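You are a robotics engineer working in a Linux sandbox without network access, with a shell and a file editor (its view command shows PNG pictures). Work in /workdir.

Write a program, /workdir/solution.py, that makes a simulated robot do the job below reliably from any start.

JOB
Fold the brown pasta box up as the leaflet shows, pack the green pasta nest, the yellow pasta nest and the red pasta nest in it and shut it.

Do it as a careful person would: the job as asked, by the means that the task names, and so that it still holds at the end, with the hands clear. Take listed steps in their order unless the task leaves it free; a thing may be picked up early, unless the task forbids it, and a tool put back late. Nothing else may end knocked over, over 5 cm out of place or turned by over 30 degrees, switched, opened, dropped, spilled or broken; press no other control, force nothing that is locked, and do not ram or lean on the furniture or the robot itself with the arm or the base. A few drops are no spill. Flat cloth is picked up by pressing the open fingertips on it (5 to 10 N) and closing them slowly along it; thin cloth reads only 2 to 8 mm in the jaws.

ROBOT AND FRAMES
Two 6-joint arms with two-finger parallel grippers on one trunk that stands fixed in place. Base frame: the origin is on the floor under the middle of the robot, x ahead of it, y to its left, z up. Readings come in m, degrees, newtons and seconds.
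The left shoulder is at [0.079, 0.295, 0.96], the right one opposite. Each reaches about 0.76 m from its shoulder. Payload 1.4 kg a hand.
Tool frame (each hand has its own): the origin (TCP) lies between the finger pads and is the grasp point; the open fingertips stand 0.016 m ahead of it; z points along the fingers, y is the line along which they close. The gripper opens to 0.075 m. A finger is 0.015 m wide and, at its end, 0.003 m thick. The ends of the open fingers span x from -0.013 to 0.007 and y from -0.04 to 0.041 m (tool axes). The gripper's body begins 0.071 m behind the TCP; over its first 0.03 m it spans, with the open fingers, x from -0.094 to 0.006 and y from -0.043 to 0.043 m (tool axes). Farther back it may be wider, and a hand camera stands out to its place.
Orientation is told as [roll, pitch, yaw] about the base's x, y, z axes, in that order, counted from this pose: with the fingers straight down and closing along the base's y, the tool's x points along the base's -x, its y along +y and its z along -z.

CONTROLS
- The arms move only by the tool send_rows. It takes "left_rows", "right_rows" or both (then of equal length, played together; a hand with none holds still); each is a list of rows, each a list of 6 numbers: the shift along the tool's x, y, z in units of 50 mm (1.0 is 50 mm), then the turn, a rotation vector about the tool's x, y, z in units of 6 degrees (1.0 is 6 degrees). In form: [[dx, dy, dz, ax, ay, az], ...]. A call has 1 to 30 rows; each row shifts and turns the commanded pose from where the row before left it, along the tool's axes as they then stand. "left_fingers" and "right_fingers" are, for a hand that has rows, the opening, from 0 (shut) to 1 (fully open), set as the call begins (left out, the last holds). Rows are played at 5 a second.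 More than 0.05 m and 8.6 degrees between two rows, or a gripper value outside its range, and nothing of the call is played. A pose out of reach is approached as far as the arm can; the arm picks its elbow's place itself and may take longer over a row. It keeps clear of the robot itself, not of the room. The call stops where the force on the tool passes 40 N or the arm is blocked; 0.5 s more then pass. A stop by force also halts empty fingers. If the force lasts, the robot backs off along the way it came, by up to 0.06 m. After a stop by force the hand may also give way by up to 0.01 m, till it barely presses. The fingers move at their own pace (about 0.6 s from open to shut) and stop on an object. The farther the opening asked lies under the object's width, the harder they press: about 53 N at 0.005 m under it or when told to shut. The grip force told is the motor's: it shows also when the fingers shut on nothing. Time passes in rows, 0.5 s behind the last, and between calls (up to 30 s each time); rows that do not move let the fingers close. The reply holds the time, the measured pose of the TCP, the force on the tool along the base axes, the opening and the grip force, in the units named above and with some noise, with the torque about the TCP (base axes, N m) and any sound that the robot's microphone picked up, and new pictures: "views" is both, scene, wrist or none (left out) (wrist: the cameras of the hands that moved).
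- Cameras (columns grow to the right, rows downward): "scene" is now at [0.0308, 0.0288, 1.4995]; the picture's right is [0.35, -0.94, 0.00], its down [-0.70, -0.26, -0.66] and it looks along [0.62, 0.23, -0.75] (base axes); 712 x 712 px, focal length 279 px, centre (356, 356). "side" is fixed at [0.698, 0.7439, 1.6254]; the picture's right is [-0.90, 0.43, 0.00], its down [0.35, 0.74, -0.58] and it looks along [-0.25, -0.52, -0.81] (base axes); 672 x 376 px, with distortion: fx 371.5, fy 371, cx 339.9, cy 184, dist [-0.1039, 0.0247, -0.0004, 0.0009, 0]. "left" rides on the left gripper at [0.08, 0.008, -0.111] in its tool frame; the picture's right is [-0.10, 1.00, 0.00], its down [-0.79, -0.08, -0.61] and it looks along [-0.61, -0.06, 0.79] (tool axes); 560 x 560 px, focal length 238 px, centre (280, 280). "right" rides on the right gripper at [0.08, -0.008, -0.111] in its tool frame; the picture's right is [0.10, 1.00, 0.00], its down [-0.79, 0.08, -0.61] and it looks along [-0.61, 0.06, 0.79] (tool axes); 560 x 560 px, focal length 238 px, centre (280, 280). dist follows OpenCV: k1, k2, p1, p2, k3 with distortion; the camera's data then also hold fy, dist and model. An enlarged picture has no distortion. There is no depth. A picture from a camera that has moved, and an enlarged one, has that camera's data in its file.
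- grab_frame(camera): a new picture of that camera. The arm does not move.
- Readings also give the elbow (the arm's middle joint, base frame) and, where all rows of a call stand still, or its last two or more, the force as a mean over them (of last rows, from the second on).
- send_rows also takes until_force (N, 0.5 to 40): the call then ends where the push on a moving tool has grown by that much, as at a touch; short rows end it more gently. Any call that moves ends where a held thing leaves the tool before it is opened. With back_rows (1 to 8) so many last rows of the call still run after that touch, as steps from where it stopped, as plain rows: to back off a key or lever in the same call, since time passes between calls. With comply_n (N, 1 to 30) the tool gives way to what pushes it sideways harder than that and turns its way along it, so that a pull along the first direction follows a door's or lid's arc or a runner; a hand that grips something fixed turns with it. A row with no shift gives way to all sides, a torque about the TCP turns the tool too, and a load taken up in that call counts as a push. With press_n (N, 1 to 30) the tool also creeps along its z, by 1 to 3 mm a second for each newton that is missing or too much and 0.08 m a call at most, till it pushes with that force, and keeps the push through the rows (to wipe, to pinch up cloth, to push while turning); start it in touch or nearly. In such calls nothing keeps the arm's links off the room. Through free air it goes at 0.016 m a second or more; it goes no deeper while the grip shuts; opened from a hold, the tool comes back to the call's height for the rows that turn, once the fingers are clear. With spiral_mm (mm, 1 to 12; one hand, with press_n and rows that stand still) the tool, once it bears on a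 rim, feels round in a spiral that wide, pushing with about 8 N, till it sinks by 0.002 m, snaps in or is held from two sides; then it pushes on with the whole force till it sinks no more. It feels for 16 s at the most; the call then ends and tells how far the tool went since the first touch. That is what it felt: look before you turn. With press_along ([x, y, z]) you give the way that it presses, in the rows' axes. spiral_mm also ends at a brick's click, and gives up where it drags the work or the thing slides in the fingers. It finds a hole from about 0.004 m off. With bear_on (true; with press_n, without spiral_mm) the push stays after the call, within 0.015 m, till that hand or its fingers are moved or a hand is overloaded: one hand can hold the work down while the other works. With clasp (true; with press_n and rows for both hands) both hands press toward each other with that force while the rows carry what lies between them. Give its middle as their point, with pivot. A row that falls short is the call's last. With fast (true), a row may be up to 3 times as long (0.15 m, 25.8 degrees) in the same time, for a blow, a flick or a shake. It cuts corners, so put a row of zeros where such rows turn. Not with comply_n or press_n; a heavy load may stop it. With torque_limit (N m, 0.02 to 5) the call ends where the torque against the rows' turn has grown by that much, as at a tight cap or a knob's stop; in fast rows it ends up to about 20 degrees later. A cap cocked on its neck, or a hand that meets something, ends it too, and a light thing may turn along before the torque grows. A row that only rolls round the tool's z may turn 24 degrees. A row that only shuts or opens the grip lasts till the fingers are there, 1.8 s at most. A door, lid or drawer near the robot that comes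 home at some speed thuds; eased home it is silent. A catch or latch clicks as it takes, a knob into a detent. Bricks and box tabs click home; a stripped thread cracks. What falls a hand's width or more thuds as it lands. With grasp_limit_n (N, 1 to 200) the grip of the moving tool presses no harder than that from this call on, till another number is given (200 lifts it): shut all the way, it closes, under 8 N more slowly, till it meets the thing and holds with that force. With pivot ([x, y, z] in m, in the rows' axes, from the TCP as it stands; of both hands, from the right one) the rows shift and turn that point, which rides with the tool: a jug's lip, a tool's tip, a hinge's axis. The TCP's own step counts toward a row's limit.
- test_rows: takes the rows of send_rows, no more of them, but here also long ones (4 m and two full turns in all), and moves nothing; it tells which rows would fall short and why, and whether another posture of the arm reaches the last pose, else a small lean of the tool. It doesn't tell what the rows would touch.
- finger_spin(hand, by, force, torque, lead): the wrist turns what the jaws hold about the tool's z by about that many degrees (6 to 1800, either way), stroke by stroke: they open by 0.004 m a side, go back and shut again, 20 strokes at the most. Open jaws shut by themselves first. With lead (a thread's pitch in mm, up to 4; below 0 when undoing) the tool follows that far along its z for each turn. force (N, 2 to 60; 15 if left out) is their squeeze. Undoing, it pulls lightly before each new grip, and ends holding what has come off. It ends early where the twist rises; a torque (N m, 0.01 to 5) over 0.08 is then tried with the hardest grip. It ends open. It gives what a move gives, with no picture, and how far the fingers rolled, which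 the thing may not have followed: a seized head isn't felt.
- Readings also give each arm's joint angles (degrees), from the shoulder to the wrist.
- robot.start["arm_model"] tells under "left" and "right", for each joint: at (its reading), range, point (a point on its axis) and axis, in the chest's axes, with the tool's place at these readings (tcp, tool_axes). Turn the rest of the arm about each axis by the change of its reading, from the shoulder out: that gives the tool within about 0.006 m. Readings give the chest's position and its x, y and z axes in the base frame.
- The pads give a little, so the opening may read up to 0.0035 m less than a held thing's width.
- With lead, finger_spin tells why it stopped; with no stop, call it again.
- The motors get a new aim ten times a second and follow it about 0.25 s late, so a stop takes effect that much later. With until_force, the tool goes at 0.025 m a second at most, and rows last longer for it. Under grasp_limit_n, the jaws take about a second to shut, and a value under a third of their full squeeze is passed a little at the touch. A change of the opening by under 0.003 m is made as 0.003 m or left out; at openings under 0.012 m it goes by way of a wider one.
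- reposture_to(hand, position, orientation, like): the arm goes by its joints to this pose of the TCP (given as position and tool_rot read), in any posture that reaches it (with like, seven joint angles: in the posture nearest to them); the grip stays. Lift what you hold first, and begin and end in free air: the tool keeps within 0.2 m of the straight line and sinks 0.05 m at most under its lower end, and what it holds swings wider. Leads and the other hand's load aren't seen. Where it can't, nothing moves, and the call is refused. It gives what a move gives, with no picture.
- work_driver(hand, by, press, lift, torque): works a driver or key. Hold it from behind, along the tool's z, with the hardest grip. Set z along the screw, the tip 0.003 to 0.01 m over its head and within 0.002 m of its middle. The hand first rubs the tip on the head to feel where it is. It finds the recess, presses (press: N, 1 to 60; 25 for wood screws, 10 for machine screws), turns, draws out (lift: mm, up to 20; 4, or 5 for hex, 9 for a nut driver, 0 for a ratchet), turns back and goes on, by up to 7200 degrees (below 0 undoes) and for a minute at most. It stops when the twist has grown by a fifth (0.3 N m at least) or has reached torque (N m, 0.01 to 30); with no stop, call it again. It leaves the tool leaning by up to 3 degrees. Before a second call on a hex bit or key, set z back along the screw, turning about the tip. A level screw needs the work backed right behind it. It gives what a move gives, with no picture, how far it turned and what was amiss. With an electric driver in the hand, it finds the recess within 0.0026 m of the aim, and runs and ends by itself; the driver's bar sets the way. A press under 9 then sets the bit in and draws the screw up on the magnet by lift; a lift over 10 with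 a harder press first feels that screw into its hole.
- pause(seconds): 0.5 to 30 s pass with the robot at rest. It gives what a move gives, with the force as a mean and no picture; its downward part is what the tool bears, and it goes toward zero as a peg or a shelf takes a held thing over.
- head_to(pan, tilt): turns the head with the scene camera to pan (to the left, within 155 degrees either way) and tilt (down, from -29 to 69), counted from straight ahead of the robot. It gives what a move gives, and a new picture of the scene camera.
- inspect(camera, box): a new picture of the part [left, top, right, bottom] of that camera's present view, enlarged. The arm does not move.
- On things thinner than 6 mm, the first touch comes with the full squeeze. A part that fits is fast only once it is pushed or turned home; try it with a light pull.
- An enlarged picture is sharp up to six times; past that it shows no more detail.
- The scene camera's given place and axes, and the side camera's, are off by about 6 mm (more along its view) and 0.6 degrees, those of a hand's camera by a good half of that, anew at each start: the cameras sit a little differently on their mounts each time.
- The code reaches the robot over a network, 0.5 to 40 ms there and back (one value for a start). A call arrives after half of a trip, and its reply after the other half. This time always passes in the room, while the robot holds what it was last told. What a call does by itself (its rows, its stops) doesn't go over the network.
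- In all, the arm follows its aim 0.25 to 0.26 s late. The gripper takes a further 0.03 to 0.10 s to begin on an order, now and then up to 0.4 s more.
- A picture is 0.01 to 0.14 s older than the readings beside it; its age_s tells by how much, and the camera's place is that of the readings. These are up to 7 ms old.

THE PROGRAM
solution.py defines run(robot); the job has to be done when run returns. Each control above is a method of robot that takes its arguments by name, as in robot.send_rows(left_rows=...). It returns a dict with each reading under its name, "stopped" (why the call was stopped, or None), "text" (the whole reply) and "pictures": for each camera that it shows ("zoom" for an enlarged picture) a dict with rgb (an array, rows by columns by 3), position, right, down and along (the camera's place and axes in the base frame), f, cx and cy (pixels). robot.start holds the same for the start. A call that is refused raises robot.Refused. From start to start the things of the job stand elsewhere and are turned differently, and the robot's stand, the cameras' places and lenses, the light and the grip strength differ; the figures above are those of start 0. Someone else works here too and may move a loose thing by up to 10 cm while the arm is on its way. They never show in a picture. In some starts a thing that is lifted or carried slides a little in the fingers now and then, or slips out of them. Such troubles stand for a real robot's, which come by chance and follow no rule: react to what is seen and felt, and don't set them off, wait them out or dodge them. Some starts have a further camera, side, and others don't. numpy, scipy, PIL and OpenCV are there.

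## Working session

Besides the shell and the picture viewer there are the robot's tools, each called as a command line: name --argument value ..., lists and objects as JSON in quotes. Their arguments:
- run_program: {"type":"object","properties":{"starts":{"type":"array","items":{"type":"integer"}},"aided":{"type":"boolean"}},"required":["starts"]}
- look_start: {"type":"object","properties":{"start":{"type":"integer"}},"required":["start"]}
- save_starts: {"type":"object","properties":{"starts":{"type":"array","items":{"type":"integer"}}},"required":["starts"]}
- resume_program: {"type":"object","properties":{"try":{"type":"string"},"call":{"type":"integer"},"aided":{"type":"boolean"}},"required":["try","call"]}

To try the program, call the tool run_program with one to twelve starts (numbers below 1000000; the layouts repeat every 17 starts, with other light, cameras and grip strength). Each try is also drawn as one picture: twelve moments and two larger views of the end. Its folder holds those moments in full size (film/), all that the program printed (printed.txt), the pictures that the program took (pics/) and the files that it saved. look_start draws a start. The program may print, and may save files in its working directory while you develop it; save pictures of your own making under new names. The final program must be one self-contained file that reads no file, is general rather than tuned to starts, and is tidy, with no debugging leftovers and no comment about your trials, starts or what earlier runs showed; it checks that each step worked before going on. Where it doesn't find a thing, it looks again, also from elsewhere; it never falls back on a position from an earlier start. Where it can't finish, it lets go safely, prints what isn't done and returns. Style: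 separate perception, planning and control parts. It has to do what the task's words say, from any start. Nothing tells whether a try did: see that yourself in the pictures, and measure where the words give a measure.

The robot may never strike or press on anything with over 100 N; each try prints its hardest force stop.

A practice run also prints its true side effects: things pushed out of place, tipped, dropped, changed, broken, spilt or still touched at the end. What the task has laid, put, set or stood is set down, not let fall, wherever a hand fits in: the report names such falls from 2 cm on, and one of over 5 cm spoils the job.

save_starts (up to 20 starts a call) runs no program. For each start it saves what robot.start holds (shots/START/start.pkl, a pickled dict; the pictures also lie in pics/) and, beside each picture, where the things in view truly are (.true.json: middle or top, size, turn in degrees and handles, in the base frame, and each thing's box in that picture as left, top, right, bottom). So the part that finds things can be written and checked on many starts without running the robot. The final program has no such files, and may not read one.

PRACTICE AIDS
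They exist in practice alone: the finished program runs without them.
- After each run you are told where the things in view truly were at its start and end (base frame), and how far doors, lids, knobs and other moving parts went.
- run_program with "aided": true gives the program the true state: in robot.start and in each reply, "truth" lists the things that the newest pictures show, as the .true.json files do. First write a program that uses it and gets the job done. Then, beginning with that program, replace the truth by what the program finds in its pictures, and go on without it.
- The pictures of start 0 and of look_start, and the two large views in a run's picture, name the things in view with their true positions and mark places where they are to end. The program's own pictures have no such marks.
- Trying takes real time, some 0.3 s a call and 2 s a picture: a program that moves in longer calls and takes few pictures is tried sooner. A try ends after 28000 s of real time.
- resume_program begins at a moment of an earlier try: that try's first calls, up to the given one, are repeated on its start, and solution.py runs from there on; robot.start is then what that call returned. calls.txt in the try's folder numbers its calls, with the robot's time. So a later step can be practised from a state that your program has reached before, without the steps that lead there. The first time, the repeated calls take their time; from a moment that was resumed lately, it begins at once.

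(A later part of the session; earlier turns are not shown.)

run_program --starts '[1,4,5,6,7,8,9,11,12,13,15,16]' --aided true

```text
start 1: the program ran to its end; ended at 4 s after 2 calls; force stops 0; side effects: none; picture: runs/054_start1/film.png
truly, at the start (base frame, m): brown pasta box middle [0.357, 0.104, 0.751], turned 45.0 degrees; green pasta nest middle [0.549, -0.174, 0.771], turned -36.0 degrees; brown pasta box inside top [0.356, 0.106, 0.753], turned 45.0 degrees; yellow pasta nest middle [0.602, -0.101, 0.771], turned 14.0 degrees; red pasta nest middle [0.655, -0.029, 0.771], turned 64.0 degrees; brown pasta box back wall middle [0.286, 0.176, 0.751], turned to -0.0 degrees (shut 90.0, open 0.0); brown pasta box left front ear middle [0.348, -0.05, 0.751], turned to -0.0 degrees (shut 90.0, open 0.0); brown pasta box left side middle [0.275, 0.022, 0.751], turned to 0.0 degrees (shut 90.0, open 0.0); brown pasta box left back ear middle [0.204, 0.093, 0.751], turned to 0.0 degrees (shut 90.0, open 0.0); brown pasta box right side middle [0.439, 0.186, 0.751], turned to 0.0 degrees (shut 90.0, open 0.0); brown pasta box right back ear middle [0.368, 0.257, 0.751], turned to 0.0 degrees (shut 90.0, open 0.0); brown pasta box lid middle [0.218, 0.243, 0.751], turned to 0.0 degrees (shut 90.0, open 0.0); brown pasta box front wall middle [0.428, 0.033, 0.751], turned to -0.0 degrees (shut 90.0, open 0.0); brown pasta box wall top middle [0.447, 0.014, 0.751], turned to -0.0 degrees (shut 90.0, open 0.0); brown pasta box left lid wing middle [0.141, 0.171, 0.751], turned to 0.0 degrees (shut 90.0, open 0.0); brown pasta box inner wall middle [0.467, -0.005, 0.751], turned to 0.0 degrees (shut 90.0, open 0.0)
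truly, at the end (base frame, m): brown pasta box middle [0.357, 0.104, 0.751], turned 45.0 degrees; green pasta nest middle [0.549, -0.174, 0.771], turned -36.0 degrees; brown pasta box inside top [0.356, 0.106, 0.753], turned 45.0 degrees; yellow pasta nest middle [0.602, -0.101, 0.771], turned 14.0 degrees; red pasta nest middle [0.655, -0.029, 0.771], turned 64.0 degrees; brown pasta box lid flap middle [0.154, 0.307, 0.751], turned to 0.0 degrees (shut 90.0, open 0.0); brown pasta box right lid wing middle [0.29, 0.32, 0.751], turned to 0.0 degrees (shut 90.0, open 0.0); brown pasta box lid middle [0.218, 0.243, 0.751], turned to 0.0 degrees (shut 90.0, open 0.0); box leaflet middle [0.475, 0.461, 0.883], turned -48.0 degrees; brown pasta box right back ear middle [0.368, 0.257, 0.751], turned to 0.0 degrees (shut 90.0, open 0.0); brown pasta box left lid wing middle [0.141, 0.171, 0.751], turned to 0.0 degrees (shut 90.0, open 0.0); brown pasta box back wall middle [0.286, 0.176, 0.751], turned to -0.0 degrees (shut 90.0, open 0.0); brown pasta box left back ear middle [0.204, 0.093, 0.751], turned to 0.0 degrees (shut 90.0, open 0.0)
truly, parts that move: brown pasta box back wall turns from 90 (shut) to 0 (open) degrees: -0 at the start, -0 to -0 on the way, -0 at the end; brown pasta box left front ear turns from 90 (shut) to 0 (open) degrees: -0 at the start, -0 to -0 on the way, -0 at the end; brown pasta box left side turns from 90 (shut) to 0 (open) degrees: 0 at the start, 0 to 0 on the way, 0 at the end; brown pasta box left back ear turns from 90 (shut) to 0 (open) degrees: 0 at the start, 0 to 0 on the way, 0 at the end; brown pasta box right side turns from 90 (shut) to 0 (open) degrees: 0 at the start, 0 to 0 on the way, 0 at the end; brown pasta box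 right back ear turns from 90 (shut) to 0 (open) degrees: 0 at the start, 0 to 0 on the way, 0 at the end; brown pasta box lid turns from 90 (shut) to 0 (open) degrees: 0 at the start, 0 to 0 on the way, 0 at the end; brown pasta box front wall turns from 90 (shut) to 0 (open) degrees: -0 at the start, -0 to -0 on the way, -0 at the end

start 4: the program ran to its end; ended at 4 s after 2 calls; force stops 0; side effects: none; picture: runs/054_start4/film.png
truly, at the start (base frame, m): brown pasta box middle [0.476, 0.171, 0.751], turned 0.0 degrees; green pasta nest middle [0.359, -0.146, 0.771], turned -85.0 degrees; brown pasta box inside top [0.476, 0.173, 0.753], turned 0.0 degrees; yellow pasta nest middle [0.448, -0.137, 0.771], turned -35.0 degrees; red pasta nest middle [0.538, -0.129, 0.771], turned 15.0 degrees; brown pasta box left front ear middle [0.36, 0.069, 0.751], turned to -0.0 degrees (shut 90.0, open 0.0); brown pasta box left side middle [0.36, 0.171, 0.751], turned to 0.0 degrees (shut 90.0, open 0.0); brown pasta box left back ear middle [0.361, 0.272, 0.751], turned to 0.0 degrees (shut 90.0, open 0.0); brown pasta box front wall middle [0.476, 0.071, 0.751], turned to -0.0 degrees (shut 90.0, open 0.0); brown pasta box wall top middle [0.476, 0.043, 0.751], turned to -0.0 degrees (shut 90.0, open 0.0); brown pasta box inner wall middle [0.476, 0.016, 0.751], turned to 0.0 degrees (shut 90.0, open 0.0); brown pasta box back wall middle [0.476, 0.272, 0.751], turned to -0.0 degrees (shut 90.0, open 0.0); brown pasta box left lid wing middle [0.371, 0.371, 0.751], turned to 0.0 degrees (shut 90.0, open 0.0); pasta board middle [0.448, -0.137, 0.754], turned -85.0 degrees; brown pasta box right front ear middle [0.592, 0.069, 0.751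], turned to -0.0 degrees (shut 90.0, open 0.0); brown pasta box lid middle [0.476, 0.368, 0.751], turned to 0.0 degrees (shut 90.0, open 0.0)
truly, at the end (base frame, m): brown pasta box middle [0.476, 0.171, 0.751], turned 0.0 degrees; green pasta nest middle [0.359, -0.146, 0.771], turned -85.0 degrees; brown pasta box inside top [0.476, 0.173, 0.753], turned 0.0 degrees; yellow pasta nest middle [0.448, -0.137, 0.771], turned -35.0 degrees; red pasta nest middle [0.538, -0.129, 0.771], turned 15.0 degrees; brown pasta box left lid wing middle [0.371, 0.371, 0.751], turned to 0.0 degrees (shut 90.0, open 0.0); brown pasta box left back ear middle [0.361, 0.272, 0.751], turned to 0.0 degrees (shut 90.0, open 0.0); brown pasta box lid flap middle [0.476, 0.459, 0.751], turned to 0.0 degrees (shut 90.0, open 0.0); brown pasta box lid middle [0.476, 0.368, 0.751], turned to 0.0 degrees (shut 90.0, open 0.0); brown pasta box left side middle [0.36, 0.171, 0.751], turned to 0.0 degrees (shut 90.0, open 0.0)
truly, parts that move: brown pasta box left front ear turns from 90 (shut) to 0 (open) degrees: -0 at the start, -0 to -0 on the way, -0 at the end; brown pasta box left side turns from 90 (shut) to 0 (open) degrees: 0 at the start, 0 to 0 on the way, 0 at the end; brown pasta box left back ear turns from 90 (shut) to 0 (open) degrees: 0 at the start, 0 to 0 on the way, 0 at the end; brown pasta box front wall turns from 90 (shut) to 0 (open) degrees: -0 at the start, -0 to -0 on the way, -0 at the end; brown pasta box wall top turns from 90 (shut) to 0 (open) degrees: -0 at the start, -0 to -0 on the way, -0 at the end; brown pasta box inner wall turns from 90 (shut) to 0 (open) degrees: 0 at the start, 0 to 0 on the way, 0 at the end; brown pasta box back wall turns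 from 90 (shut) to 0 (open) degrees: -0 at the start, -0 to -0 on the way, -0 at the end; brown pasta box left lid wing turns from 90 (shut) to 0 (open) degrees: 0 at the start, 0 to 0 on the way, 0 at the end

start 5: the program ran to its end; ended at 4 s after 2 calls; force stops 0; side effects: none; picture: runs/054_start5/film.png
truly, at the start (base frame, m): brown pasta box middle [0.357, 0.104, 0.751], turned 45.0 degrees; green pasta nest middle [0.534, -0.176, 0.771], turned -39.0 degrees; brown pasta box inside top [0.356, 0.106, 0.753], turned 45.0 degrees; yellow pasta nest middle [0.591, -0.106, 0.771], turned 11.0 degrees; red pasta nest middle [0.648, -0.037, 0.771], turned 61.0 degrees; brown pasta box back wall middle [0.286, 0.176, 0.751], turned to -0.0 degrees (shut 90.0, open 0.0); brown pasta box right back ear middle [0.368, 0.257, 0.751], turned to 0.0 degrees (shut 90.0, open 0.0); brown pasta box right side middle [0.439, 0.186, 0.751], turned to 0.0 degrees (shut 90.0, open 0.0); brown pasta box lid middle [0.218, 0.243, 0.751], turned to 0.0 degrees (shut 90.0, open 0.0); brown pasta box right lid wing middle [0.29, 0.32, 0.751], turned to 0.0 degrees (shut 90.0, open 0.0); brown pasta box left back ear middle [0.204, 0.093, 0.751], turned to 0.0 degrees (shut 90.0, open 0.0); brown pasta box front wall middle [0.428, 0.033, 0.751], turned to -0.0 degrees (shut 90.0, open 0.0); brown pasta box right front ear middle [0.511, 0.114, 0.751], turned to -0.0 degrees (shut 90.0, open 0.0); brown pasta box left side middle [0.275, 0.022, 0.751], turned to 0.0 degrees (shut 90.0, open 0.0); brown pasta box wall top middle [0.447, 0.014, 0.751], turned to -0.0 degrees (shut 90.0, open 0.0); brown pasta box left lid wing middle [0.141, 0.171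, 0.751], turned to 0.0 degrees (shut 90.0, open 0.0)
truly, at the end (base frame, m): brown pasta box middle [0.357, 0.104, 0.751], turned 45.0 degrees; green pasta nest middle [0.534, -0.176, 0.771], turned -39.0 degrees; brown pasta box inside top [0.356, 0.106, 0.753], turned 45.0 degrees; yellow pasta nest middle [0.591, -0.106, 0.771], turned 11.0 degrees; red pasta nest middle [0.648, -0.037, 0.771], turned 61.0 degrees; brown pasta box lid flap middle [0.154, 0.307, 0.751], turned to 0.0 degrees (shut 90.0, open 0.0); brown pasta box right lid wing middle [0.29, 0.32, 0.751], turned to 0.0 degrees (shut 90.0, open 0.0); brown pasta box lid middle [0.218, 0.243, 0.751], turned to 0.0 degrees (shut 90.0, open 0.0); box leaflet middle [0.49, 0.467, 0.883], turned -45.0 degrees; brown pasta box right back ear middle [0.368, 0.257, 0.751], turned to 0.0 degrees (shut 90.0, open 0.0); brown pasta box left lid wing middle [0.141, 0.171, 0.751], turned to 0.0 degrees (shut 90.0, open 0.0); brown pasta box back wall middle [0.286, 0.176, 0.751], turned to -0.0 degrees (shut 90.0, open 0.0)
truly, parts that move: brown pasta box back wall turns from 90 (shut) to 0 (open) degrees: -0 at the start, -0 to -0 on the way, -0 at the end; brown pasta box right back ear turns from 90 (shut) to 0 (open) degrees: 0 at the start, 0 to 0 on the way, 0 at the end; brown pasta box right side turns from 90 (shut) to 0 (open) degrees: 0 at the start, 0 to 0 on the way, 0 at the end; brown pasta box lid turns from 90 (shut) to 0 (open) degrees: 0 at the start, 0 to 0 on the way, 0 at the end; brown pasta box right lid wing turns from 90 (shut) to 0 (open) degrees: 0 at the start, 0 to 0 on the way, 0 at the end; brown pasta box left back ear turns from 90 (shut) to 0 (open) degrees: 0 at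 the start, 0 to 0 on the way, 0 at the end; brown pasta box front wall turns from 90 (shut) to 0 (open) degrees: -0 at the start, -0 to -0 on the way, -0 at the end; brown pasta box right front ear turns from 90 (shut) to 0 (open) degrees: -0 at the start, -0 to -0 on the way, -0 at the end

start 6: the program ran to its end; ended at 4 s after 2 calls; force stops 0; side effects: none; picture: runs/054_start6/film.png
truly, at the start (base frame, m): brown pasta box middle [0.428, 0.104, 0.751], turned 45.0 degrees; green pasta nest middle [0.577, -0.204, 0.771], turned -48.0 degrees; brown pasta box inside top [0.426, 0.105, 0.753], turned 45.0 degrees; yellow pasta nest middle [0.644, -0.143, 0.771], turned 2.0 degrees; red pasta nest middle [0.711, -0.083, 0.771], turned 52.0 degrees; brown pasta box left back ear middle [0.275, 0.093, 0.751], turned to 0.0 degrees (shut 90.0, open 0.0); brown pasta box back wall middle [0.356, 0.175, 0.751], turned to -0.0 degrees (shut 90.0, open 0.0); brown pasta box left side middle [0.346, 0.022, 0.751], turned to 0.0 degrees (shut 90.0, open 0.0); brown pasta box left lid wing middle [0.212, 0.171, 0.751], turned to 0.0 degrees (shut 90.0, open 0.0); brown pasta box lid middle [0.289, 0.243, 0.751], turned to 0.0 degrees (shut 90.0, open 0.0); brown pasta box left front ear middle [0.418, -0.05, 0.751], turned to -0.0 degrees (shut 90.0, open 0.0); brown pasta box front wall middle [0.499, 0.033, 0.751], turned to -0.0 degrees (shut 90.0, open 0.0); brown pasta box right back ear middle [0.438, 0.257, 0.751], turned to 0.0 degrees (shut 90.0, open 0.0); brown pasta box right side middle [0.509, 0.186, 0.751], turned to 0.0 degrees (shut 90.0, open 0.0); brown pasta box wall top middle [0.518, 0.014, 0.751], turned to -0.0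 degrees (shut 90.0, open 0.0); brown pasta box right lid wing middle [0.361, 0.32, 0.751], turned to 0.0 degrees (shut 90.0, open 0.0)
truly, at the end (base frame, m): brown pasta box middle [0.428, 0.104, 0.751], turned 45.0 degrees; green pasta nest middle [0.577, -0.204, 0.771], turned -48.0 degrees; brown pasta box inside top [0.426, 0.105, 0.753], turned 45.0 degrees; yellow pasta nest middle [0.644, -0.143, 0.771], turned 2.0 degrees; red pasta nest middle [0.711, -0.083, 0.771], turned 52.0 degrees; brown pasta box lid flap middle [0.224, 0.307, 0.751], turned to 0.0 degrees (shut 90.0, open 0.0); brown pasta box right lid wing middle [0.361, 0.32, 0.751], turned to 0.0 degrees (shut 90.0, open 0.0); brown pasta box lid middle [0.289, 0.243, 0.751], turned to 0.0 degrees (shut 90.0, open 0.0); box leaflet middle [0.501, 0.494, 0.883], turned -40.0 degrees; brown pasta box left lid wing middle [0.212, 0.171, 0.751], turned to 0.0 degrees (shut 90.0, open 0.0)
truly, parts that move: brown pasta box left back ear turns from 90 (shut) to 0 (open) degrees: 0 at the start, 0 to 0 on the way, 0 at the end; brown pasta box back wall turns from 90 (shut) to 0 (open) degrees: -0 at the start, -0 to -0 on the way, -0 at the end; brown pasta box left side turns from 90 (shut) to 0 (open) degrees: 0 at the start, 0 to 0 on the way, 0 at the end; brown pasta box left lid wing turns from 90 (shut) to 0 (open) degrees: 0 at the start, 0 to 0 on the way, 0 at the end; brown pasta box lid turns from 90 (shut) to 0 (open) degrees: 0 at the start, 0 to 0 on the way, 0 at the end; brown pasta box left front ear turns from 90 (shut) to 0 (open) degrees: -0 at the start, -0 to -0 on the way, -0 at the end; brown pasta box front wall turns from 90 (shut) to 0 (open) degrees: -0 at the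 start, -0 to -0 on the way, -0 at the end; brown pasta box right back ear turns from 90 (shut) to 0 (open) degrees: 0 at the start, 0 to 0 on the way, 0 at the end

start 7: the program ran to its end; ended at 4 s after 2 calls; force stops 0; side effects: none; picture: runs/054_start7/film.png
truly, at the start (base frame, m): brown pasta box middle [0.463, 0.14, 0.751], turned 45.0 degrees; green pasta nest middle [0.604, -0.176, 0.771], turned -36.0 degrees; brown pasta box inside top [0.462, 0.141, 0.753], turned 45.0 degrees; yellow pasta nest middle [0.657, -0.103, 0.771], turned 14.0 degrees; red pasta nest middle [0.711, -0.031, 0.771], turned 64.0 degrees; brown pasta box left back ear middle [0.31, 0.129, 0.751], turned to 0.0 degrees (shut 90.0, open 0.0); brown pasta box left lid wing middle [0.248, 0.206, 0.751], turned to 0.0 degrees (shut 90.0, open 0.0); brown pasta box back wall middle [0.392, 0.211, 0.751], turned to -0.0 degrees (shut 90.0, open 0.0); brown pasta box left side middle [0.381, 0.058, 0.751], turned to 0.0 degrees (shut 90.0, open 0.0); brown pasta box lid middle [0.324, 0.278, 0.751], turned to 0.0 degrees (shut 90.0, open 0.0); brown pasta box lid flap middle [0.26, 0.343, 0.751], turned to 0.0 degrees (shut 90.0, open 0.0); brown pasta box left front ear middle [0.454, -0.015, 0.751], turned to -0.0 degrees (shut 90.0, open 0.0); brown pasta box right back ear middle [0.474, 0.292, 0.751], turned to 0.0 degrees (shut 90.0, open 0.0); brown pasta box right lid wing middle [0.396, 0.355, 0.751], turned to 0.0 degrees (shut 90.0, open 0.0); brown pasta box front wall middle [0.534, 0.068, 0.751], turned to -0.0 degrees (shut 90.0, open 0.0); brown pasta box right side middle [0.545, 0.221, 0.751], turned to 0.0 degrees (shut 90.0,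 open 0.0)
truly, at the end (base frame, m): brown pasta box middle [0.463, 0.14, 0.751], turned 45.0 degrees; green pasta nest middle [0.604, -0.176, 0.771], turned -36.0 degrees; brown pasta box inside top [0.462, 0.141, 0.753], turned 45.0 degrees; yellow pasta nest middle [0.657, -0.103, 0.771], turned 14.0 degrees; red pasta nest middle [0.711, -0.031, 0.771], turned 64.0 degrees; brown pasta box lid flap middle [0.26, 0.343, 0.751], turned to 0.0 degrees (shut 90.0, open 0.0); brown pasta box lid middle [0.324, 0.278, 0.751], turned to 0.0 degrees (shut 90.0, open 0.0); brown pasta box right lid wing middle [0.396, 0.355, 0.751], turned to 0.0 degrees (shut 90.0, open 0.0); brown pasta box left lid wing middle [0.248, 0.206, 0.751], turned to 0.0 degrees (shut 90.0, open 0.0); brown pasta box back wall middle [0.392, 0.211, 0.751], turned to -0.0 degrees (shut 90.0, open 0.0)
truly, parts that move: brown pasta box left back ear turns from 90 (shut) to 0 (open) degrees: 0 at the start, 0 to 0 on the way, 0 at the end; brown pasta box left lid wing turns from 90 (shut) to 0 (open) degrees: 0 at the start, 0 to 0 on the way, 0 at the end; brown pasta box back wall turns from 90 (shut) to 0 (open) degrees: -0 at the start, -0 to -0 on the way, -0 at the end; brown pasta box left side turns from 90 (shut) to 0 (open) degrees: 0 at the start, 0 to 0 on the way, 0 at the end; brown pasta box lid turns from 90 (shut) to 0 (open) degrees: 0 at the start, 0 to 0 on the way, 0 at the end; brown pasta box lid flap turns from 90 (shut) to 0 (open) degrees: 0 at the start, 0 to 0 on the way, 0 at the end; brown pasta box left front ear turns from 90 (shut) to 0 (open) degrees: -0 at the start, -0 to -0 on the way, -0 at the end; brown pasta box right back ear turns from 90 (shut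) to 0 (open) degrees: 0 at the start, 0 to 0 on the way, 0 at the end

start 8: the program ran to its end; ended at 4 s after 2 calls; force stops 0; side effects: none; picture: runs/054_start8/film.png
truly, at the start (base frame, m): brown pasta box middle [0.428, 0.034, 0.751], turned 45.0 degrees; green pasta nest middle [0.547, -0.277, 0.771], turned -42.0 degrees; brown pasta box inside top [0.426, 0.035, 0.753], turned 45.0 degrees; yellow pasta nest middle [0.607, -0.21, 0.771], turned 8.0 degrees; red pasta nest middle [0.668, -0.144, 0.771], turned 58.0 degrees; brown pasta box back wall middle [0.356, 0.105, 0.751], turned to -0.0 degrees (shut 90.0, open 0.0); brown pasta box lid middle [0.289, 0.172, 0.751], turned to 0.0 degrees (shut 90.0, open 0.0); brown pasta box left back ear middle [0.275, 0.023, 0.751], turned to 0.0 degrees (shut 90.0, open 0.0); brown pasta box left lid wing middle [0.212, 0.1, 0.751], turned to 0.0 degrees (shut 90.0, open 0.0); brown pasta box right back ear middle [0.438, 0.186, 0.751], turned to 0.0 degrees (shut 90.0, open 0.0); brown pasta box right lid wing middle [0.361, 0.249, 0.751], turned to 0.0 degrees (shut 90.0, open 0.0); brown pasta box left side middle [0.346, -0.048, 0.751], turned to 0.0 degrees (shut 90.0, open 0.0); brown pasta box lid flap middle [0.224, 0.237, 0.751], turned to 0.0 degrees (shut 90.0, open 0.0); brown pasta box left front ear middle [0.418, -0.121, 0.751], turned to -0.0 degrees (shut 90.0, open 0.0); brown pasta box right side middle [0.509, 0.115, 0.751], turned to 0.0 degrees (shut 90.0, open 0.0); brown pasta box front wall middle [0.499, -0.038, 0.751], turned to -0.0 degrees (shut 90.0, open 0.0)
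truly, at the end (base frame, m): brown pasta box middle [0.428, 0.034, 0.751], turned 45.0 degrees; green pasta nest middle [0.547, -0.277, 0.771], turned -42.0 degrees; brown pasta box inside top [0.426, 0.035, 0.753], turned 45.0 degrees; yellow pasta nest middle [0.607, -0.21, 0.771], turned 8.0 degrees; red pasta nest middle [0.668, -0.144, 0.771], turned 58.0 degrees; brown pasta box lid flap middle [0.224, 0.237, 0.751], turned to 0.0 degrees (shut 90.0, open 0.0); brown pasta box right lid wing middle [0.361, 0.249, 0.751], turned to 0.0 degrees (shut 90.0, open 0.0); brown pasta box lid middle [0.289, 0.172, 0.751], turned to 0.0 degrees (shut 90.0, open 0.0)
truly, parts that move: brown pasta box back wall turns from 90 (shut) to 0 (open) degrees: -0 at the start, -0 to -0 on the way, -0 at the end; brown pasta box lid turns from 90 (shut) to 0 (open) degrees: 0 at the start, 0 to 0 on the way, 0 at the end; brown pasta box left back ear turns from 90 (shut) to 0 (open) degrees: 0 at the start, 0 to 0 on the way, 0 at the end; brown pasta box left lid wing turns from 90 (shut) to 0 (open) degrees: 0 at the start, 0 to 0 on the way, 0 at the end; brown pasta box right back ear turns from 90 (shut) to 0 (open) degrees: 0 at the start, 0 to 0 on the way, 0 at the end; brown pasta box right lid wing turns from 90 (shut) to 0 (open) degrees: 0 at the start, 0 to 0 on the way, 0 at the end; brown pasta box left side turns from 90 (shut) to 0 (open) degrees: 0 at the start, 0 to 0 on the way, 0 at the end; brown pasta box lid flap turns from 90 (shut) to 0 (open) degrees: 0 at the start, 0 to 0 on the way, 0 at the end

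start 9: the program ran to its end; ended at 5 s after 2 calls; force stops 0; side effects: none; picture: runs/054_start9/film.png
truly, at the start (base frame, m): brown pasta box middle [0.392, 0.069, 0.751], turned 45.0 degrees; green pasta nest middle [0.655, -0.325, 0.771], turned 47.0 degrees; brown pasta box inside top [0.391, 0.07, 0.753], turned 45.0 degrees; yellow pasta nest middle [0.589, -0.264, 0.771], turned 97.0 degrees; red pasta nest middle [0.523, -0.202, 0.771], turned 147.0 degrees; brown pasta box left back ear middle [0.24, 0.058, 0.751], turned to 0.0 degrees (shut 90.0, open 0.0); brown pasta box left side middle [0.31, -0.013, 0.751], turned to 0.0 degrees (shut 90.0, open 0.0); brown pasta box back wall middle [0.321, 0.14, 0.751], turned to -0.0 degrees (shut 90.0, open 0.0); brown pasta box left lid wing middle [0.177, 0.135, 0.751], turned to 0.0 degrees (shut 90.0, open 0.0); brown pasta box lid middle [0.253, 0.208, 0.751], turned to 0.0 degrees (shut 90.0, open 0.0); brown pasta box left front ear middle [0.383, -0.085, 0.751], turned to -0.0 degrees (shut 90.0, open 0.0); brown pasta box front wall middle [0.464, -0.002, 0.751], turned to -0.0 degrees (shut 90.0, open 0.0); pasta board middle [0.589, -0.264, 0.754], turned 47.0 degrees; brown pasta box right back ear middle [0.403, 0.221, 0.751], turned to 0.0 degrees (shut 90.0, open 0.0); brown pasta box wall top middle [0.483, -0.022, 0.751], turned to -0.0 degrees (shut 90.0, open 0.0); brown pasta box lid flap middle [0.189, 0.272, 0.751], turned to 0.0 degrees (shut 90.0, open 0.0)
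truly, at the end (base frame, m): brown pasta box middle [0.392, 0.069, 0.751], turned 45.0 degrees; green pasta nest middle [0.655, -0.325, 0.771], turned 47.0 degrees; brown pasta box inside top [0.391, 0.07, 0.753], turned 45.0 degrees; yellow pasta nest middle [0.589, -0.264, 0.771], turned 97.0 degrees; red pasta nest middle [0.523, -0.202, 0.771], turned 147.0 degrees; brown pasta box lid flap middle [0.189, 0.272, 0.751], turned to 0.0 degrees (shut 90.0, open 0.0); brown pasta box right lid wing middle [0.326, 0.284, 0.751], turned to 0.0 degrees (shut 90.0, open 0.0); box leaflet middle [0.505, 0.453, 0.883], turned -38.0 degrees; brown pasta box lid middle [0.253, 0.208, 0.751], turned to 0.0 degrees (shut 90.0, open 0.0)
truly, parts that move: brown pasta box left back ear turns from 90 (shut) to 0 (open) degrees: 0 at the start, 0 to 0 on the way, 0 at the end; brown pasta box left side turns from 90 (shut) to 0 (open) degrees: 0 at the start, 0 to 0 on the way, 0 at the end; brown pasta box back wall turns from 90 (shut) to 0 (open) degrees: -0 at the start, -0 to -0 on the way, -0 at the end; brown pasta box left lid wing turns from 90 (shut) to 0 (open) degrees: 0 at the start, 0 to 0 on the way, 0 at the end; brown pasta box lid turns from 90 (shut) to 0 (open) degrees: 0 at the start, 0 to 0 on the way, 0 at the end; brown pasta box left front ear turns from 90 (shut) to 0 (open) degrees: -0 at the start, -0 to -0 on the way, -0 at the end; brown pasta box front wall turns from 90 (shut) to 0 (open) degrees: -0 at the start, -0 to -0 on the way, -0 at the end; brown pasta box right back ear turns from 90 (shut) to 0 (open) degrees: 0 at the start, 0 to 0 on the way, 0 at the end

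start 11: the program ran to its end; ended at 4 s after 2 calls; force stops 0; side effects: none; picture: runs/054_start11/film.png
truly, at the start (base frame, m): brown pasta box middle [0.476, 0.171, 0.751], turned 0.0 degrees; green pasta nest middle [0.417, -0.15, 0.771], turned -93.0 degrees; brown pasta box inside top [0.476, 0.173, 0.753], turned 0.0 degrees; yellow pasta nest middle [0.507, -0.155, 0.771], turned -43.0 degrees; red pasta nest middle [0.597, -0.161, 0.771], turned 7.0 degrees; brown pasta box left side middle [0.36, 0.171, 0.751], turned to 0.0 degrees (shut 90.0, open 0.0); brown pasta box left back ear middle [0.361, 0.271, 0.751], turned to 0.0 degrees (shut 90.0, open 0.0); brown pasta box left front ear middle [0.36, 0.069, 0.751], turned to -0.0 degrees (shut 90.0, open 0.0); brown pasta box back wall middle [0.476, 0.272, 0.751], turned to -0.0 degrees (shut 90.0, open 0.0); brown pasta box left lid wing middle [0.371, 0.371, 0.751], turned to 0.0 degrees (shut 90.0, open 0.0); brown pasta box front wall middle [0.476, 0.07, 0.751], turned to -0.0 degrees (shut 90.0, open 0.0); brown pasta box wall top middle [0.476, 0.043, 0.751], turned to -0.0 degrees (shut 90.0, open 0.0); brown pasta box lid middle [0.476, 0.367, 0.751], turned to 0.0 degrees (shut 90.0, open 0.0); brown pasta box inner wall middle [0.476, 0.016, 0.751], turned to 0.0 degrees (shut 90.0, open 0.0); brown pasta box right side middle [0.592, 0.171, 0.751], turned to 0.0 degrees (shut 90.0, open 0.0); brown pasta box right back ear middle [0.592, 0.271, 0.751], turned to 0.0 degrees (shut 90.0, open 0.0)
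truly, at the end (base frame, m): brown pasta box middle [0.476, 0.171, 0.751], turned 0.0 degrees; green pasta nest middle [0.417, -0.15, 0.771], turned -93.0 degrees; brown pasta box inside top [0.476, 0.173, 0.753], turned 0.0 degrees; yellow pasta nest middle [0.507, -0.155, 0.771], turned -43.0 degrees; red pasta nest middle [0.597, -0.161, 0.771], turned 7.0 degrees; brown pasta box left lid wing middle [0.371, 0.371, 0.751], turned to 0.0 degrees (shut 90.0, open 0.0); brown pasta box left back ear middle [0.361, 0.271, 0.751], turned to 0.0 degrees (shut 90.0, open 0.0); brown pasta box lid flap middle [0.476, 0.458, 0.751], turned to 0.0 degrees (shut 90.0, open 0.0); brown pasta box lid middle [0.476, 0.367, 0.751], turned to 0.0 degrees (shut 90.0, open 0.0); brown pasta box left side middle [0.36, 0.171, 0.751], turned to 0.0 degrees (shut 90.0, open 0.0)
truly, parts that move: brown pasta box left side turns from 90 (shut) to 0 (open) degrees: 0 at the start, 0 to 0 on the way, 0 at the end; brown pasta box left back ear turns from 90 (shut) to 0 (open) degrees: 0 at the start, 0 to 0 on the way, 0 at the end; brown pasta box left front ear turns from 90 (shut) to 0 (open) degrees: -0 at the start, -0 to -0 on the way, -0 at the end; brown pasta box back wall turns from 90 (shut) to 0 (open) degrees: -0 at the start, -0 to -0 on the way, -0 at the end; brown pasta box left lid wing turns from 90 (shut) to 0 (open) degrees: 0 at the start, 0 to 0 on the way, 0 at the end; brown pasta box front wall turns from 90 (shut) to 0 (open) degrees: -0 at the start, -0 to -0 on the way, -0 at the end; brown pasta box wall top turns from 90 (shut) to 0 (open) degrees: -0 at the start, -0 to -0 on the way, -0 at the end; brown pasta box lid turns from 90 (shut) to 0 (open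) degrees: 0 at the start, 0 to 0 on the way, 0 at the end

start 12: the program ran to its end; ended at 4 s after 2 calls; force stops 0; side effects: none; picture: runs/054_start12/film.png
truly, at the start (base frame, m): brown pasta box middle [0.357, 0.104, 0.751], turned 45.0 degrees; green pasta nest middle [0.514, -0.208, 0.771], turned -42.0 degrees; brown pasta box inside top [0.356, 0.106, 0.753], turned 45.0 degrees; yellow pasta nest middle [0.574, -0.141, 0.771], turned 8.0 degrees; red pasta nest middle [0.634, -0.074, 0.771], turned 58.0 degrees; brown pasta box back wall middle [0.286, 0.176, 0.751], turned to -0.0 degrees (shut 90.0, open 0.0); brown pasta box left side middle [0.275, 0.022, 0.751], turned to 0.0 degrees (shut 90.0, open 0.0); brown pasta box left back ear middle [0.204, 0.093, 0.751], turned to 0.0 degrees (shut 90.0, open 0.0); brown pasta box front wall middle [0.428, 0.033, 0.751], turned to -0.0 degrees (shut 90.0, open 0.0); brown pasta box right side middle [0.439, 0.186, 0.751], turned to 0.0 degrees (shut 90.0, open 0.0); brown pasta box wall top middle [0.447, 0.014, 0.751], turned to -0.0 degrees (shut 90.0, open 0.0); brown pasta box right back ear middle [0.368, 0.257, 0.751], turned to 0.0 degrees (shut 90.0, open 0.0); brown pasta box left front ear middle [0.348, -0.05, 0.751], turned to -0.0 degrees (shut 90.0, open 0.0); brown pasta box lid middle [0.218, 0.243, 0.751], turned to 0.0 degrees (shut 90.0, open 0.0); brown pasta box inner wall middle [0.467, -0.005, 0.751], turned to 0.0 degrees (shut 90.0, open 0.0); brown pasta box right front ear middle [0.511, 0.114, 0.751], turned to -0.0 degrees (shut 90.0, open 0.0)
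truly, at the end (base frame, m): brown pasta box middle [0.357, 0.104, 0.751], turned 45.0 degrees; green pasta nest middle [0.514, -0.208, 0.771], turned -42.0 degrees; brown pasta box inside top [0.356, 0.106, 0.753], turned 45.0 degrees; yellow pasta nest middle [0.574, -0.141, 0.771], turned 8.0 degrees; red pasta nest middle [0.634, -0.074, 0.771], turned 58.0 degrees; brown pasta box lid flap middle [0.154, 0.307, 0.751], turned to 0.0 degrees (shut 90.0, open 0.0); brown pasta box right lid wing middle [0.29, 0.32, 0.751], turned to 0.0 degrees (shut 90.0, open 0.0); box leaflet middle [0.441, 0.472, 0.883], turned -47.0 degrees; brown pasta box lid middle [0.218, 0.243, 0.751], turned to 0.0 degrees (shut 90.0, open 0.0); brown pasta box right back ear middle [0.368, 0.257, 0.751], turned to 0.0 degrees (shut 90.0, open 0.0); brown pasta box left lid wing middle [0.141, 0.171, 0.751], turned to 0.0 degrees (shut 90.0, open 0.0); brown pasta box back wall middle [0.286, 0.176, 0.751], turned to -0.0 degrees (shut 90.0, open 0.0); brown pasta box left back ear middle [0.204, 0.093, 0.751], turned to 0.0 degrees (shut 90.0, open 0.0)
truly, parts that move: brown pasta box back wall turns from 90 (shut) to 0 (open) degrees: -0 at the start, -0 to -0 on the way, -0 at the end; brown pasta box left side turns from 90 (shut) to 0 (open) degrees: 0 at the start, 0 to 0 on the way, 0 at the end; brown pasta box left back ear turns from 90 (shut) to 0 (open) degrees: 0 at the start, 0 to 0 on the way, 0 at the end; brown pasta box front wall turns from 90 (shut) to 0 (open) degrees: -0 at the start, -0 to -0 on the way, -0 at the end; brown pasta box right side turns from 90 (shut) to 0 (open) degrees: 0 at the start, 0 to 0 on the way, 0 at the end; brown pasta box wall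 top turns from 90 (shut) to 0 (open) degrees: -0 at the start, -0 to -0 on the way, -0 at the end; brown pasta box right back ear turns from 90 (shut) to 0 (open) degrees: 0 at the start, 0 to 0 on the way, 0 at the end; brown pasta box left front ear turns from 90 (shut) to 0 (open) degrees: -0 at the start, -0 to -0 on the way, -0 at the end

start 13: the program ran to its end; ended at 4 s after 2 calls; force stops 0; side effects: none; picture: runs/054_start13/film.png
truly, at the start (base frame, m): brown pasta box middle [0.392, 0.21, 0.751], turned 45.0 degrees; green pasta nest middle [0.574, -0.07, 0.771], turned -44.0 degrees; brown pasta box inside top [0.391, 0.212, 0.753], turned 45.0 degrees; yellow pasta nest middle [0.636, -0.005, 0.771], turned 6.0 degrees; red pasta nest middle [0.698, 0.06, 0.771], turned 56.0 degrees; brown pasta box left back ear middle [0.24, 0.2, 0.751], turned to 0.0 degrees (shut 90.0, open 0.0); brown pasta box left side middle [0.31, 0.129, 0.751], turned to 0.0 degrees (shut 90.0, open 0.0); brown pasta box back wall middle [0.321, 0.282, 0.751], turned to -0.0 degrees (shut 90.0, open 0.0); brown pasta box left lid wing middle [0.177, 0.277, 0.751], turned to 0.0 degrees (shut 90.0, open 0.0); brown pasta box left front ear middle [0.383, 0.056, 0.751], turned to -0.0 degrees (shut 90.0, open 0.0); brown pasta box lid middle [0.253, 0.349, 0.751], turned to 0.0 degrees (shut 90.0, open 0.0); brown pasta box front wall middle [0.463, 0.139, 0.751], turned to -0.0 degrees (shut 90.0, open 0.0); brown pasta box wall top middle [0.483, 0.12, 0.751], turned to -0.0 degrees (shut 90.0, open 0.0); brown pasta box right back ear middle [0.403, 0.363, 0.751], turned to 0.0 degrees (shut 90.0, open 0.0); brown pasta box right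 side middle [0.474, 0.292, 0.751], turned to 0.0 degrees (shut 90.0, open 0.0); brown pasta box inner wall middle [0.502, 0.101, 0.751], turned to 0.0 degrees (shut 90.0, open 0.0)
truly, at the end (base frame, m): brown pasta box middle [0.392, 0.21, 0.751], turned 45.0 degrees; green pasta nest middle [0.574, -0.07, 0.771], turned -44.0 degrees; brown pasta box inside top [0.391, 0.212, 0.753], turned 45.0 degrees; yellow pasta nest middle [0.636, -0.005, 0.771], turned 6.0 degrees; red pasta nest middle [0.698, 0.06, 0.771], turned 56.0 degrees; brown pasta box lid flap middle [0.189, 0.413, 0.751], turned to 0.0 degrees (shut 90.0, open 0.0); brown pasta box lid middle [0.253, 0.349, 0.751], turned to 0.0 degrees (shut 90.0, open 0.0); brown pasta box right lid wing middle [0.326, 0.426, 0.751], turned to 0.0 degrees (shut 90.0, open 0.0); brown pasta box left lid wing middle [0.177, 0.277, 0.751], turned to 0.0 degrees (shut 90.0, open 0.0); brown pasta box back wall middle [0.321, 0.282, 0.751], turned to -0.0 degrees (shut 90.0, open 0.0); brown pasta box right back ear middle [0.403, 0.363, 0.751], turned to 0.0 degrees (shut 90.0, open 0.0); brown pasta box left back ear middle [0.24, 0.2, 0.751], turned to 0.0 degrees (shut 90.0, open 0.0); box leaflet middle [0.518, 0.543, 0.883], turned -38.0 degrees
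truly, parts that move: brown pasta box left back ear turns from 90 (shut) to 0 (open) degrees: 0 at the start, 0 to 0 on the way, 0 at the end; brown pasta box left side turns from 90 (shut) to 0 (open) degrees: 0 at the start, 0 to 0 on the way, 0 at the end; brown pasta box back wall turns from 90 (shut) to 0 (open) degrees: -0 at the start, -0 to -0 on the way, -0 at the end; brown pasta box left lid wing turns from 90 (shut) to 0 (open) degrees: 0 at the start, 0 to 0 on the way, 0 at the end; brown pasta box left front ear turns from 90 (shut) to 0 (open) degrees: -0 at the start, -0 to -0 on the way, -0 at the end; brown pasta box lid turns from 90 (shut) to 0 (open) degrees: 0 at the start, 0 to 0 on the way, 0 at the end; brown pasta box front wall turns from 90 (shut) to 0 (open) degrees: -0 at the start, -0 to -0 on the way, -0 at the end; brown pasta box wall top turns from 90 (shut) to 0 (open) degrees: -0 at the start, -0 to -0 on the way, -0 at the end

start 15: the program ran to its end; ended at 4 s after 2 calls; force stops 0; side effects: none; picture: runs/054_start15/film.png
truly, at the start (base frame, m): brown pasta box middle [0.476, 0.171, 0.751], turned 0.0 degrees; green pasta nest middle [0.41, -0.125, 0.771], turned -90.0 degrees; brown pasta box inside top [0.476, 0.173, 0.753], turned 0.0 degrees; yellow pasta nest middle [0.5, -0.125, 0.771], turned -40.0 degrees; red pasta nest middle [0.59, -0.125, 0.771], turned 10.0 degrees; brown pasta box left side middle [0.36, 0.171, 0.751], turned to 0.0 degrees (shut 90.0, open 0.0); brown pasta box left front ear middle [0.36, 0.069, 0.751], turned to -0.0 degrees (shut 90.0, open 0.0); brown pasta box left back ear middle [0.361, 0.271, 0.751], turned to 0.0 degrees (shut 90.0, open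 0.0); brown pasta box front wall middle [0.476, 0.07, 0.751], turned to -0.0 degrees (shut 90.0, open 0.0); brown pasta box wall top middle [0.476, 0.043, 0.751], turned to -0.0 degrees (shut 90.0, open 0.0); brown pasta box inner wall middle [0.476, 0.016, 0.751], turned to 0.0 degrees (shut 90.0, open 0.0); brown pasta box back wall middle [0.476, 0.272, 0.751], turned to -0.0 degrees (shut 90.0, open 0.0); brown pasta box left lid wing middle [0.371, 0.371, 0.751], turned to 0.0 degrees (shut 90.0, open 0.0); brown pasta box right side middle [0.592, 0.171, 0.751], turned to 0.0 degrees (shut 90.0, open 0.0); brown pasta box right front ear middle [0.592, 0.069, 0.751], turned to -0.0 degrees (shut 90.0, open 0.0); brown pasta box lid middle [0.476, 0.367, 0.751], turned to 0.0 degrees (shut 90.0, open 0.0)
truly, at the end (base frame, m): brown pasta box middle [0.476, 0.171, 0.751], turned 0.0 degrees; green pasta nest middle [0.41, -0.125, 0.771], turned -90.0 degrees; brown pasta box inside top [0.476, 0.173, 0.753], turned 0.0 degrees; yellow pasta nest middle [0.5, -0.125, 0.771], turned -40.0 degrees; red pasta nest middle [0.59, -0.125, 0.771], turned 10.0 degrees; brown pasta box left lid wing middle [0.371, 0.371, 0.751], turned to 0.0 degrees (shut 90.0, open 0.0); brown pasta box left back ear middle [0.361, 0.271, 0.751], turned to 0.0 degrees (shut 90.0, open 0.0); brown pasta box lid flap middle [0.476, 0.458, 0.751], turned to 0.0 degrees (shut 90.0, open 0.0); brown pasta box lid middle [0.476, 0.367, 0.751], turned to 0.0 degrees (shut 90.0, open 0.0); brown pasta box left side middle [0.36, 0.171, 0.751], turned to 0.0 degrees (shut 90.0, open 0.0)
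truly, parts that move: brown pasta box left side turns from 90 (shut) to 0 (open) degrees: 0 at the start, 0 to 0 on the way, 0 at the end; brown pasta box left front ear turns from 90 (shut) to 0 (open) degrees: -0 at the start, -0 to -0 on the way, -0 at the end; brown pasta box left back ear turns from 90 (shut) to 0 (open) degrees: 0 at the start, 0 to 0 on the way, 0 at the end; brown pasta box front wall turns from 90 (shut) to 0 (open) degrees: -0 at the start, -0 to -0 on the way, -0 at the end; brown pasta box wall top turns from 90 (shut) to 0 (open) degrees: -0 at the start, -0 to -0 on the way, -0 at the end; brown pasta box inner wall turns from 90 (shut) to 0 (open) degrees: 0 at the start, 0 to 0 on the way, 0 at the end; brown pasta box back wall turns from 90 (shut) to 0 (open) degrees: -0 at the start, -0 to -0 on the way, -0 at the end; brown pasta box left lid wing turns from 90 (shut) to 0 (open) degrees: 0 at the start, 0 to 0 on the way, 0 at the end

start 16: the program ran to its end; ended at 4 s after 2 calls; force stops 0; side effects: none; picture: runs/054_start16/film.png
truly, at the start (base frame, m): brown pasta box middle [0.428, 0.175, 0.751], turned 45.0 degrees; green pasta nest middle [0.596, -0.133, 0.771], turned -42.0 degrees; brown pasta box inside top [0.426, 0.176, 0.753], turned 45.0 degrees; yellow pasta nest middle [0.657, -0.066, 0.771], turned 8.0 degrees; red pasta nest middle [0.717, 0.001, 0.771], turned 58.0 degrees; brown pasta box left back ear middle [0.275, 0.164, 0.751], turned to 0.0 degrees (shut 90.0, open 0.0); brown pasta box left side middle [0.346, 0.093, 0.751], turned to 0.0 degrees (shut 90.0, open 0.0); brown pasta box back wall middle [0.356, 0.246, 0.751], turned to -0.0 degrees (shut 90.0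, open 0.0); brown pasta box left lid wing middle [0.212, 0.241, 0.751], turned to 0.0 degrees (shut 90.0, open 0.0); brown pasta box left front ear middle [0.418, 0.021, 0.751], turned to -0.0 degrees (shut 90.0, open 0.0); brown pasta box lid middle [0.289, 0.314, 0.751], turned to 0.0 degrees (shut 90.0, open 0.0); brown pasta box front wall middle [0.499, 0.104, 0.751], turned to -0.0 degrees (shut 90.0, open 0.0); brown pasta box wall top middle [0.518, 0.084, 0.751], turned to -0.0 degrees (shut 90.0, open 0.0); brown pasta box right back ear middle [0.438, 0.327, 0.751], turned to 0.0 degrees (shut 90.0, open 0.0); brown pasta box right side middle [0.509, 0.257, 0.751], turned to 0.0 degrees (shut 90.0, open 0.0); brown pasta box inner wall middle [0.537, 0.065, 0.751], turned to 0.0 degrees (shut 90.0, open 0.0)
truly, at the end (base frame, m): brown pasta box middle [0.428, 0.175, 0.751], turned 45.0 degrees; green pasta nest middle [0.596, -0.133, 0.771], turned -42.0 degrees; brown pasta box inside top [0.426, 0.176, 0.753], turned 45.0 degrees; yellow pasta nest middle [0.657, -0.066, 0.771], turned 8.0 degrees; red pasta nest middle [0.717, 0.001, 0.771], turned 58.0 degrees; brown pasta box lid flap middle [0.224, 0.378, 0.751], turned to 0.0 degrees (shut 90.0, open 0.0); brown pasta box lid middle [0.289, 0.314, 0.751], turned to 0.0 degrees (shut 90.0, open 0.0); brown pasta box right lid wing middle [0.361, 0.39, 0.751], turned to 0.0 degrees (shut 90.0, open 0.0); brown pasta box left lid wing middle [0.212, 0.241, 0.751], turned to 0.0 degrees (shut 90.0, open 0.0); brown pasta box back wall middle [0.356, 0.246, 0.751], turned to -0.0 degrees (shut 90.0, open 0.0); box leaflet middle [0.523, 0.543, 0.883], turned -41.0 degrees; brown pasta box right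 back ear middle [0.438, 0.327, 0.751], turned to 0.0 degrees (shut 90.0, open 0.0); brown pasta box left back ear middle [0.275, 0.164, 0.751], turned to 0.0 degrees (shut 90.0, open 0.0)
truly, parts that move: brown pasta box left back ear turns from 90 (shut) to 0 (open) degrees: 0 at the start, 0 to 0 on the way, 0 at the end; brown pasta box left side turns from 90 (shut) to 0 (open) degrees: 0 at the start, 0 to 0 on the way, 0 at the end; brown pasta box back wall turns from 90 (shut) to 0 (open) degrees: -0 at the start, -0 to -0 on the way, -0 at the end; brown pasta box left lid wing turns from 90 (shut) to 0 (open) degrees: 0 at the start, 0 to 0 on the way, 0 at the end; brown pasta box left front ear turns from 90 (shut) to 0 (open) degrees: -0 at the start, -0 to -0 on the way, -0 at the end; brown pasta box lid turns from 90 (shut) to 0 (open) degrees: 0 at the start, 0 to 0 on the way, 0 at the end; brown pasta box front wall turns from 90 (shut) to 0 (open) degrees: -0 at the start, -0 to -0 on the way, -0 at the end; brown pasta box wall top turns from 90 (shut) to 0 (open) degrees: -0 at the start, -0 to -0 on the way, -0 at the end
```

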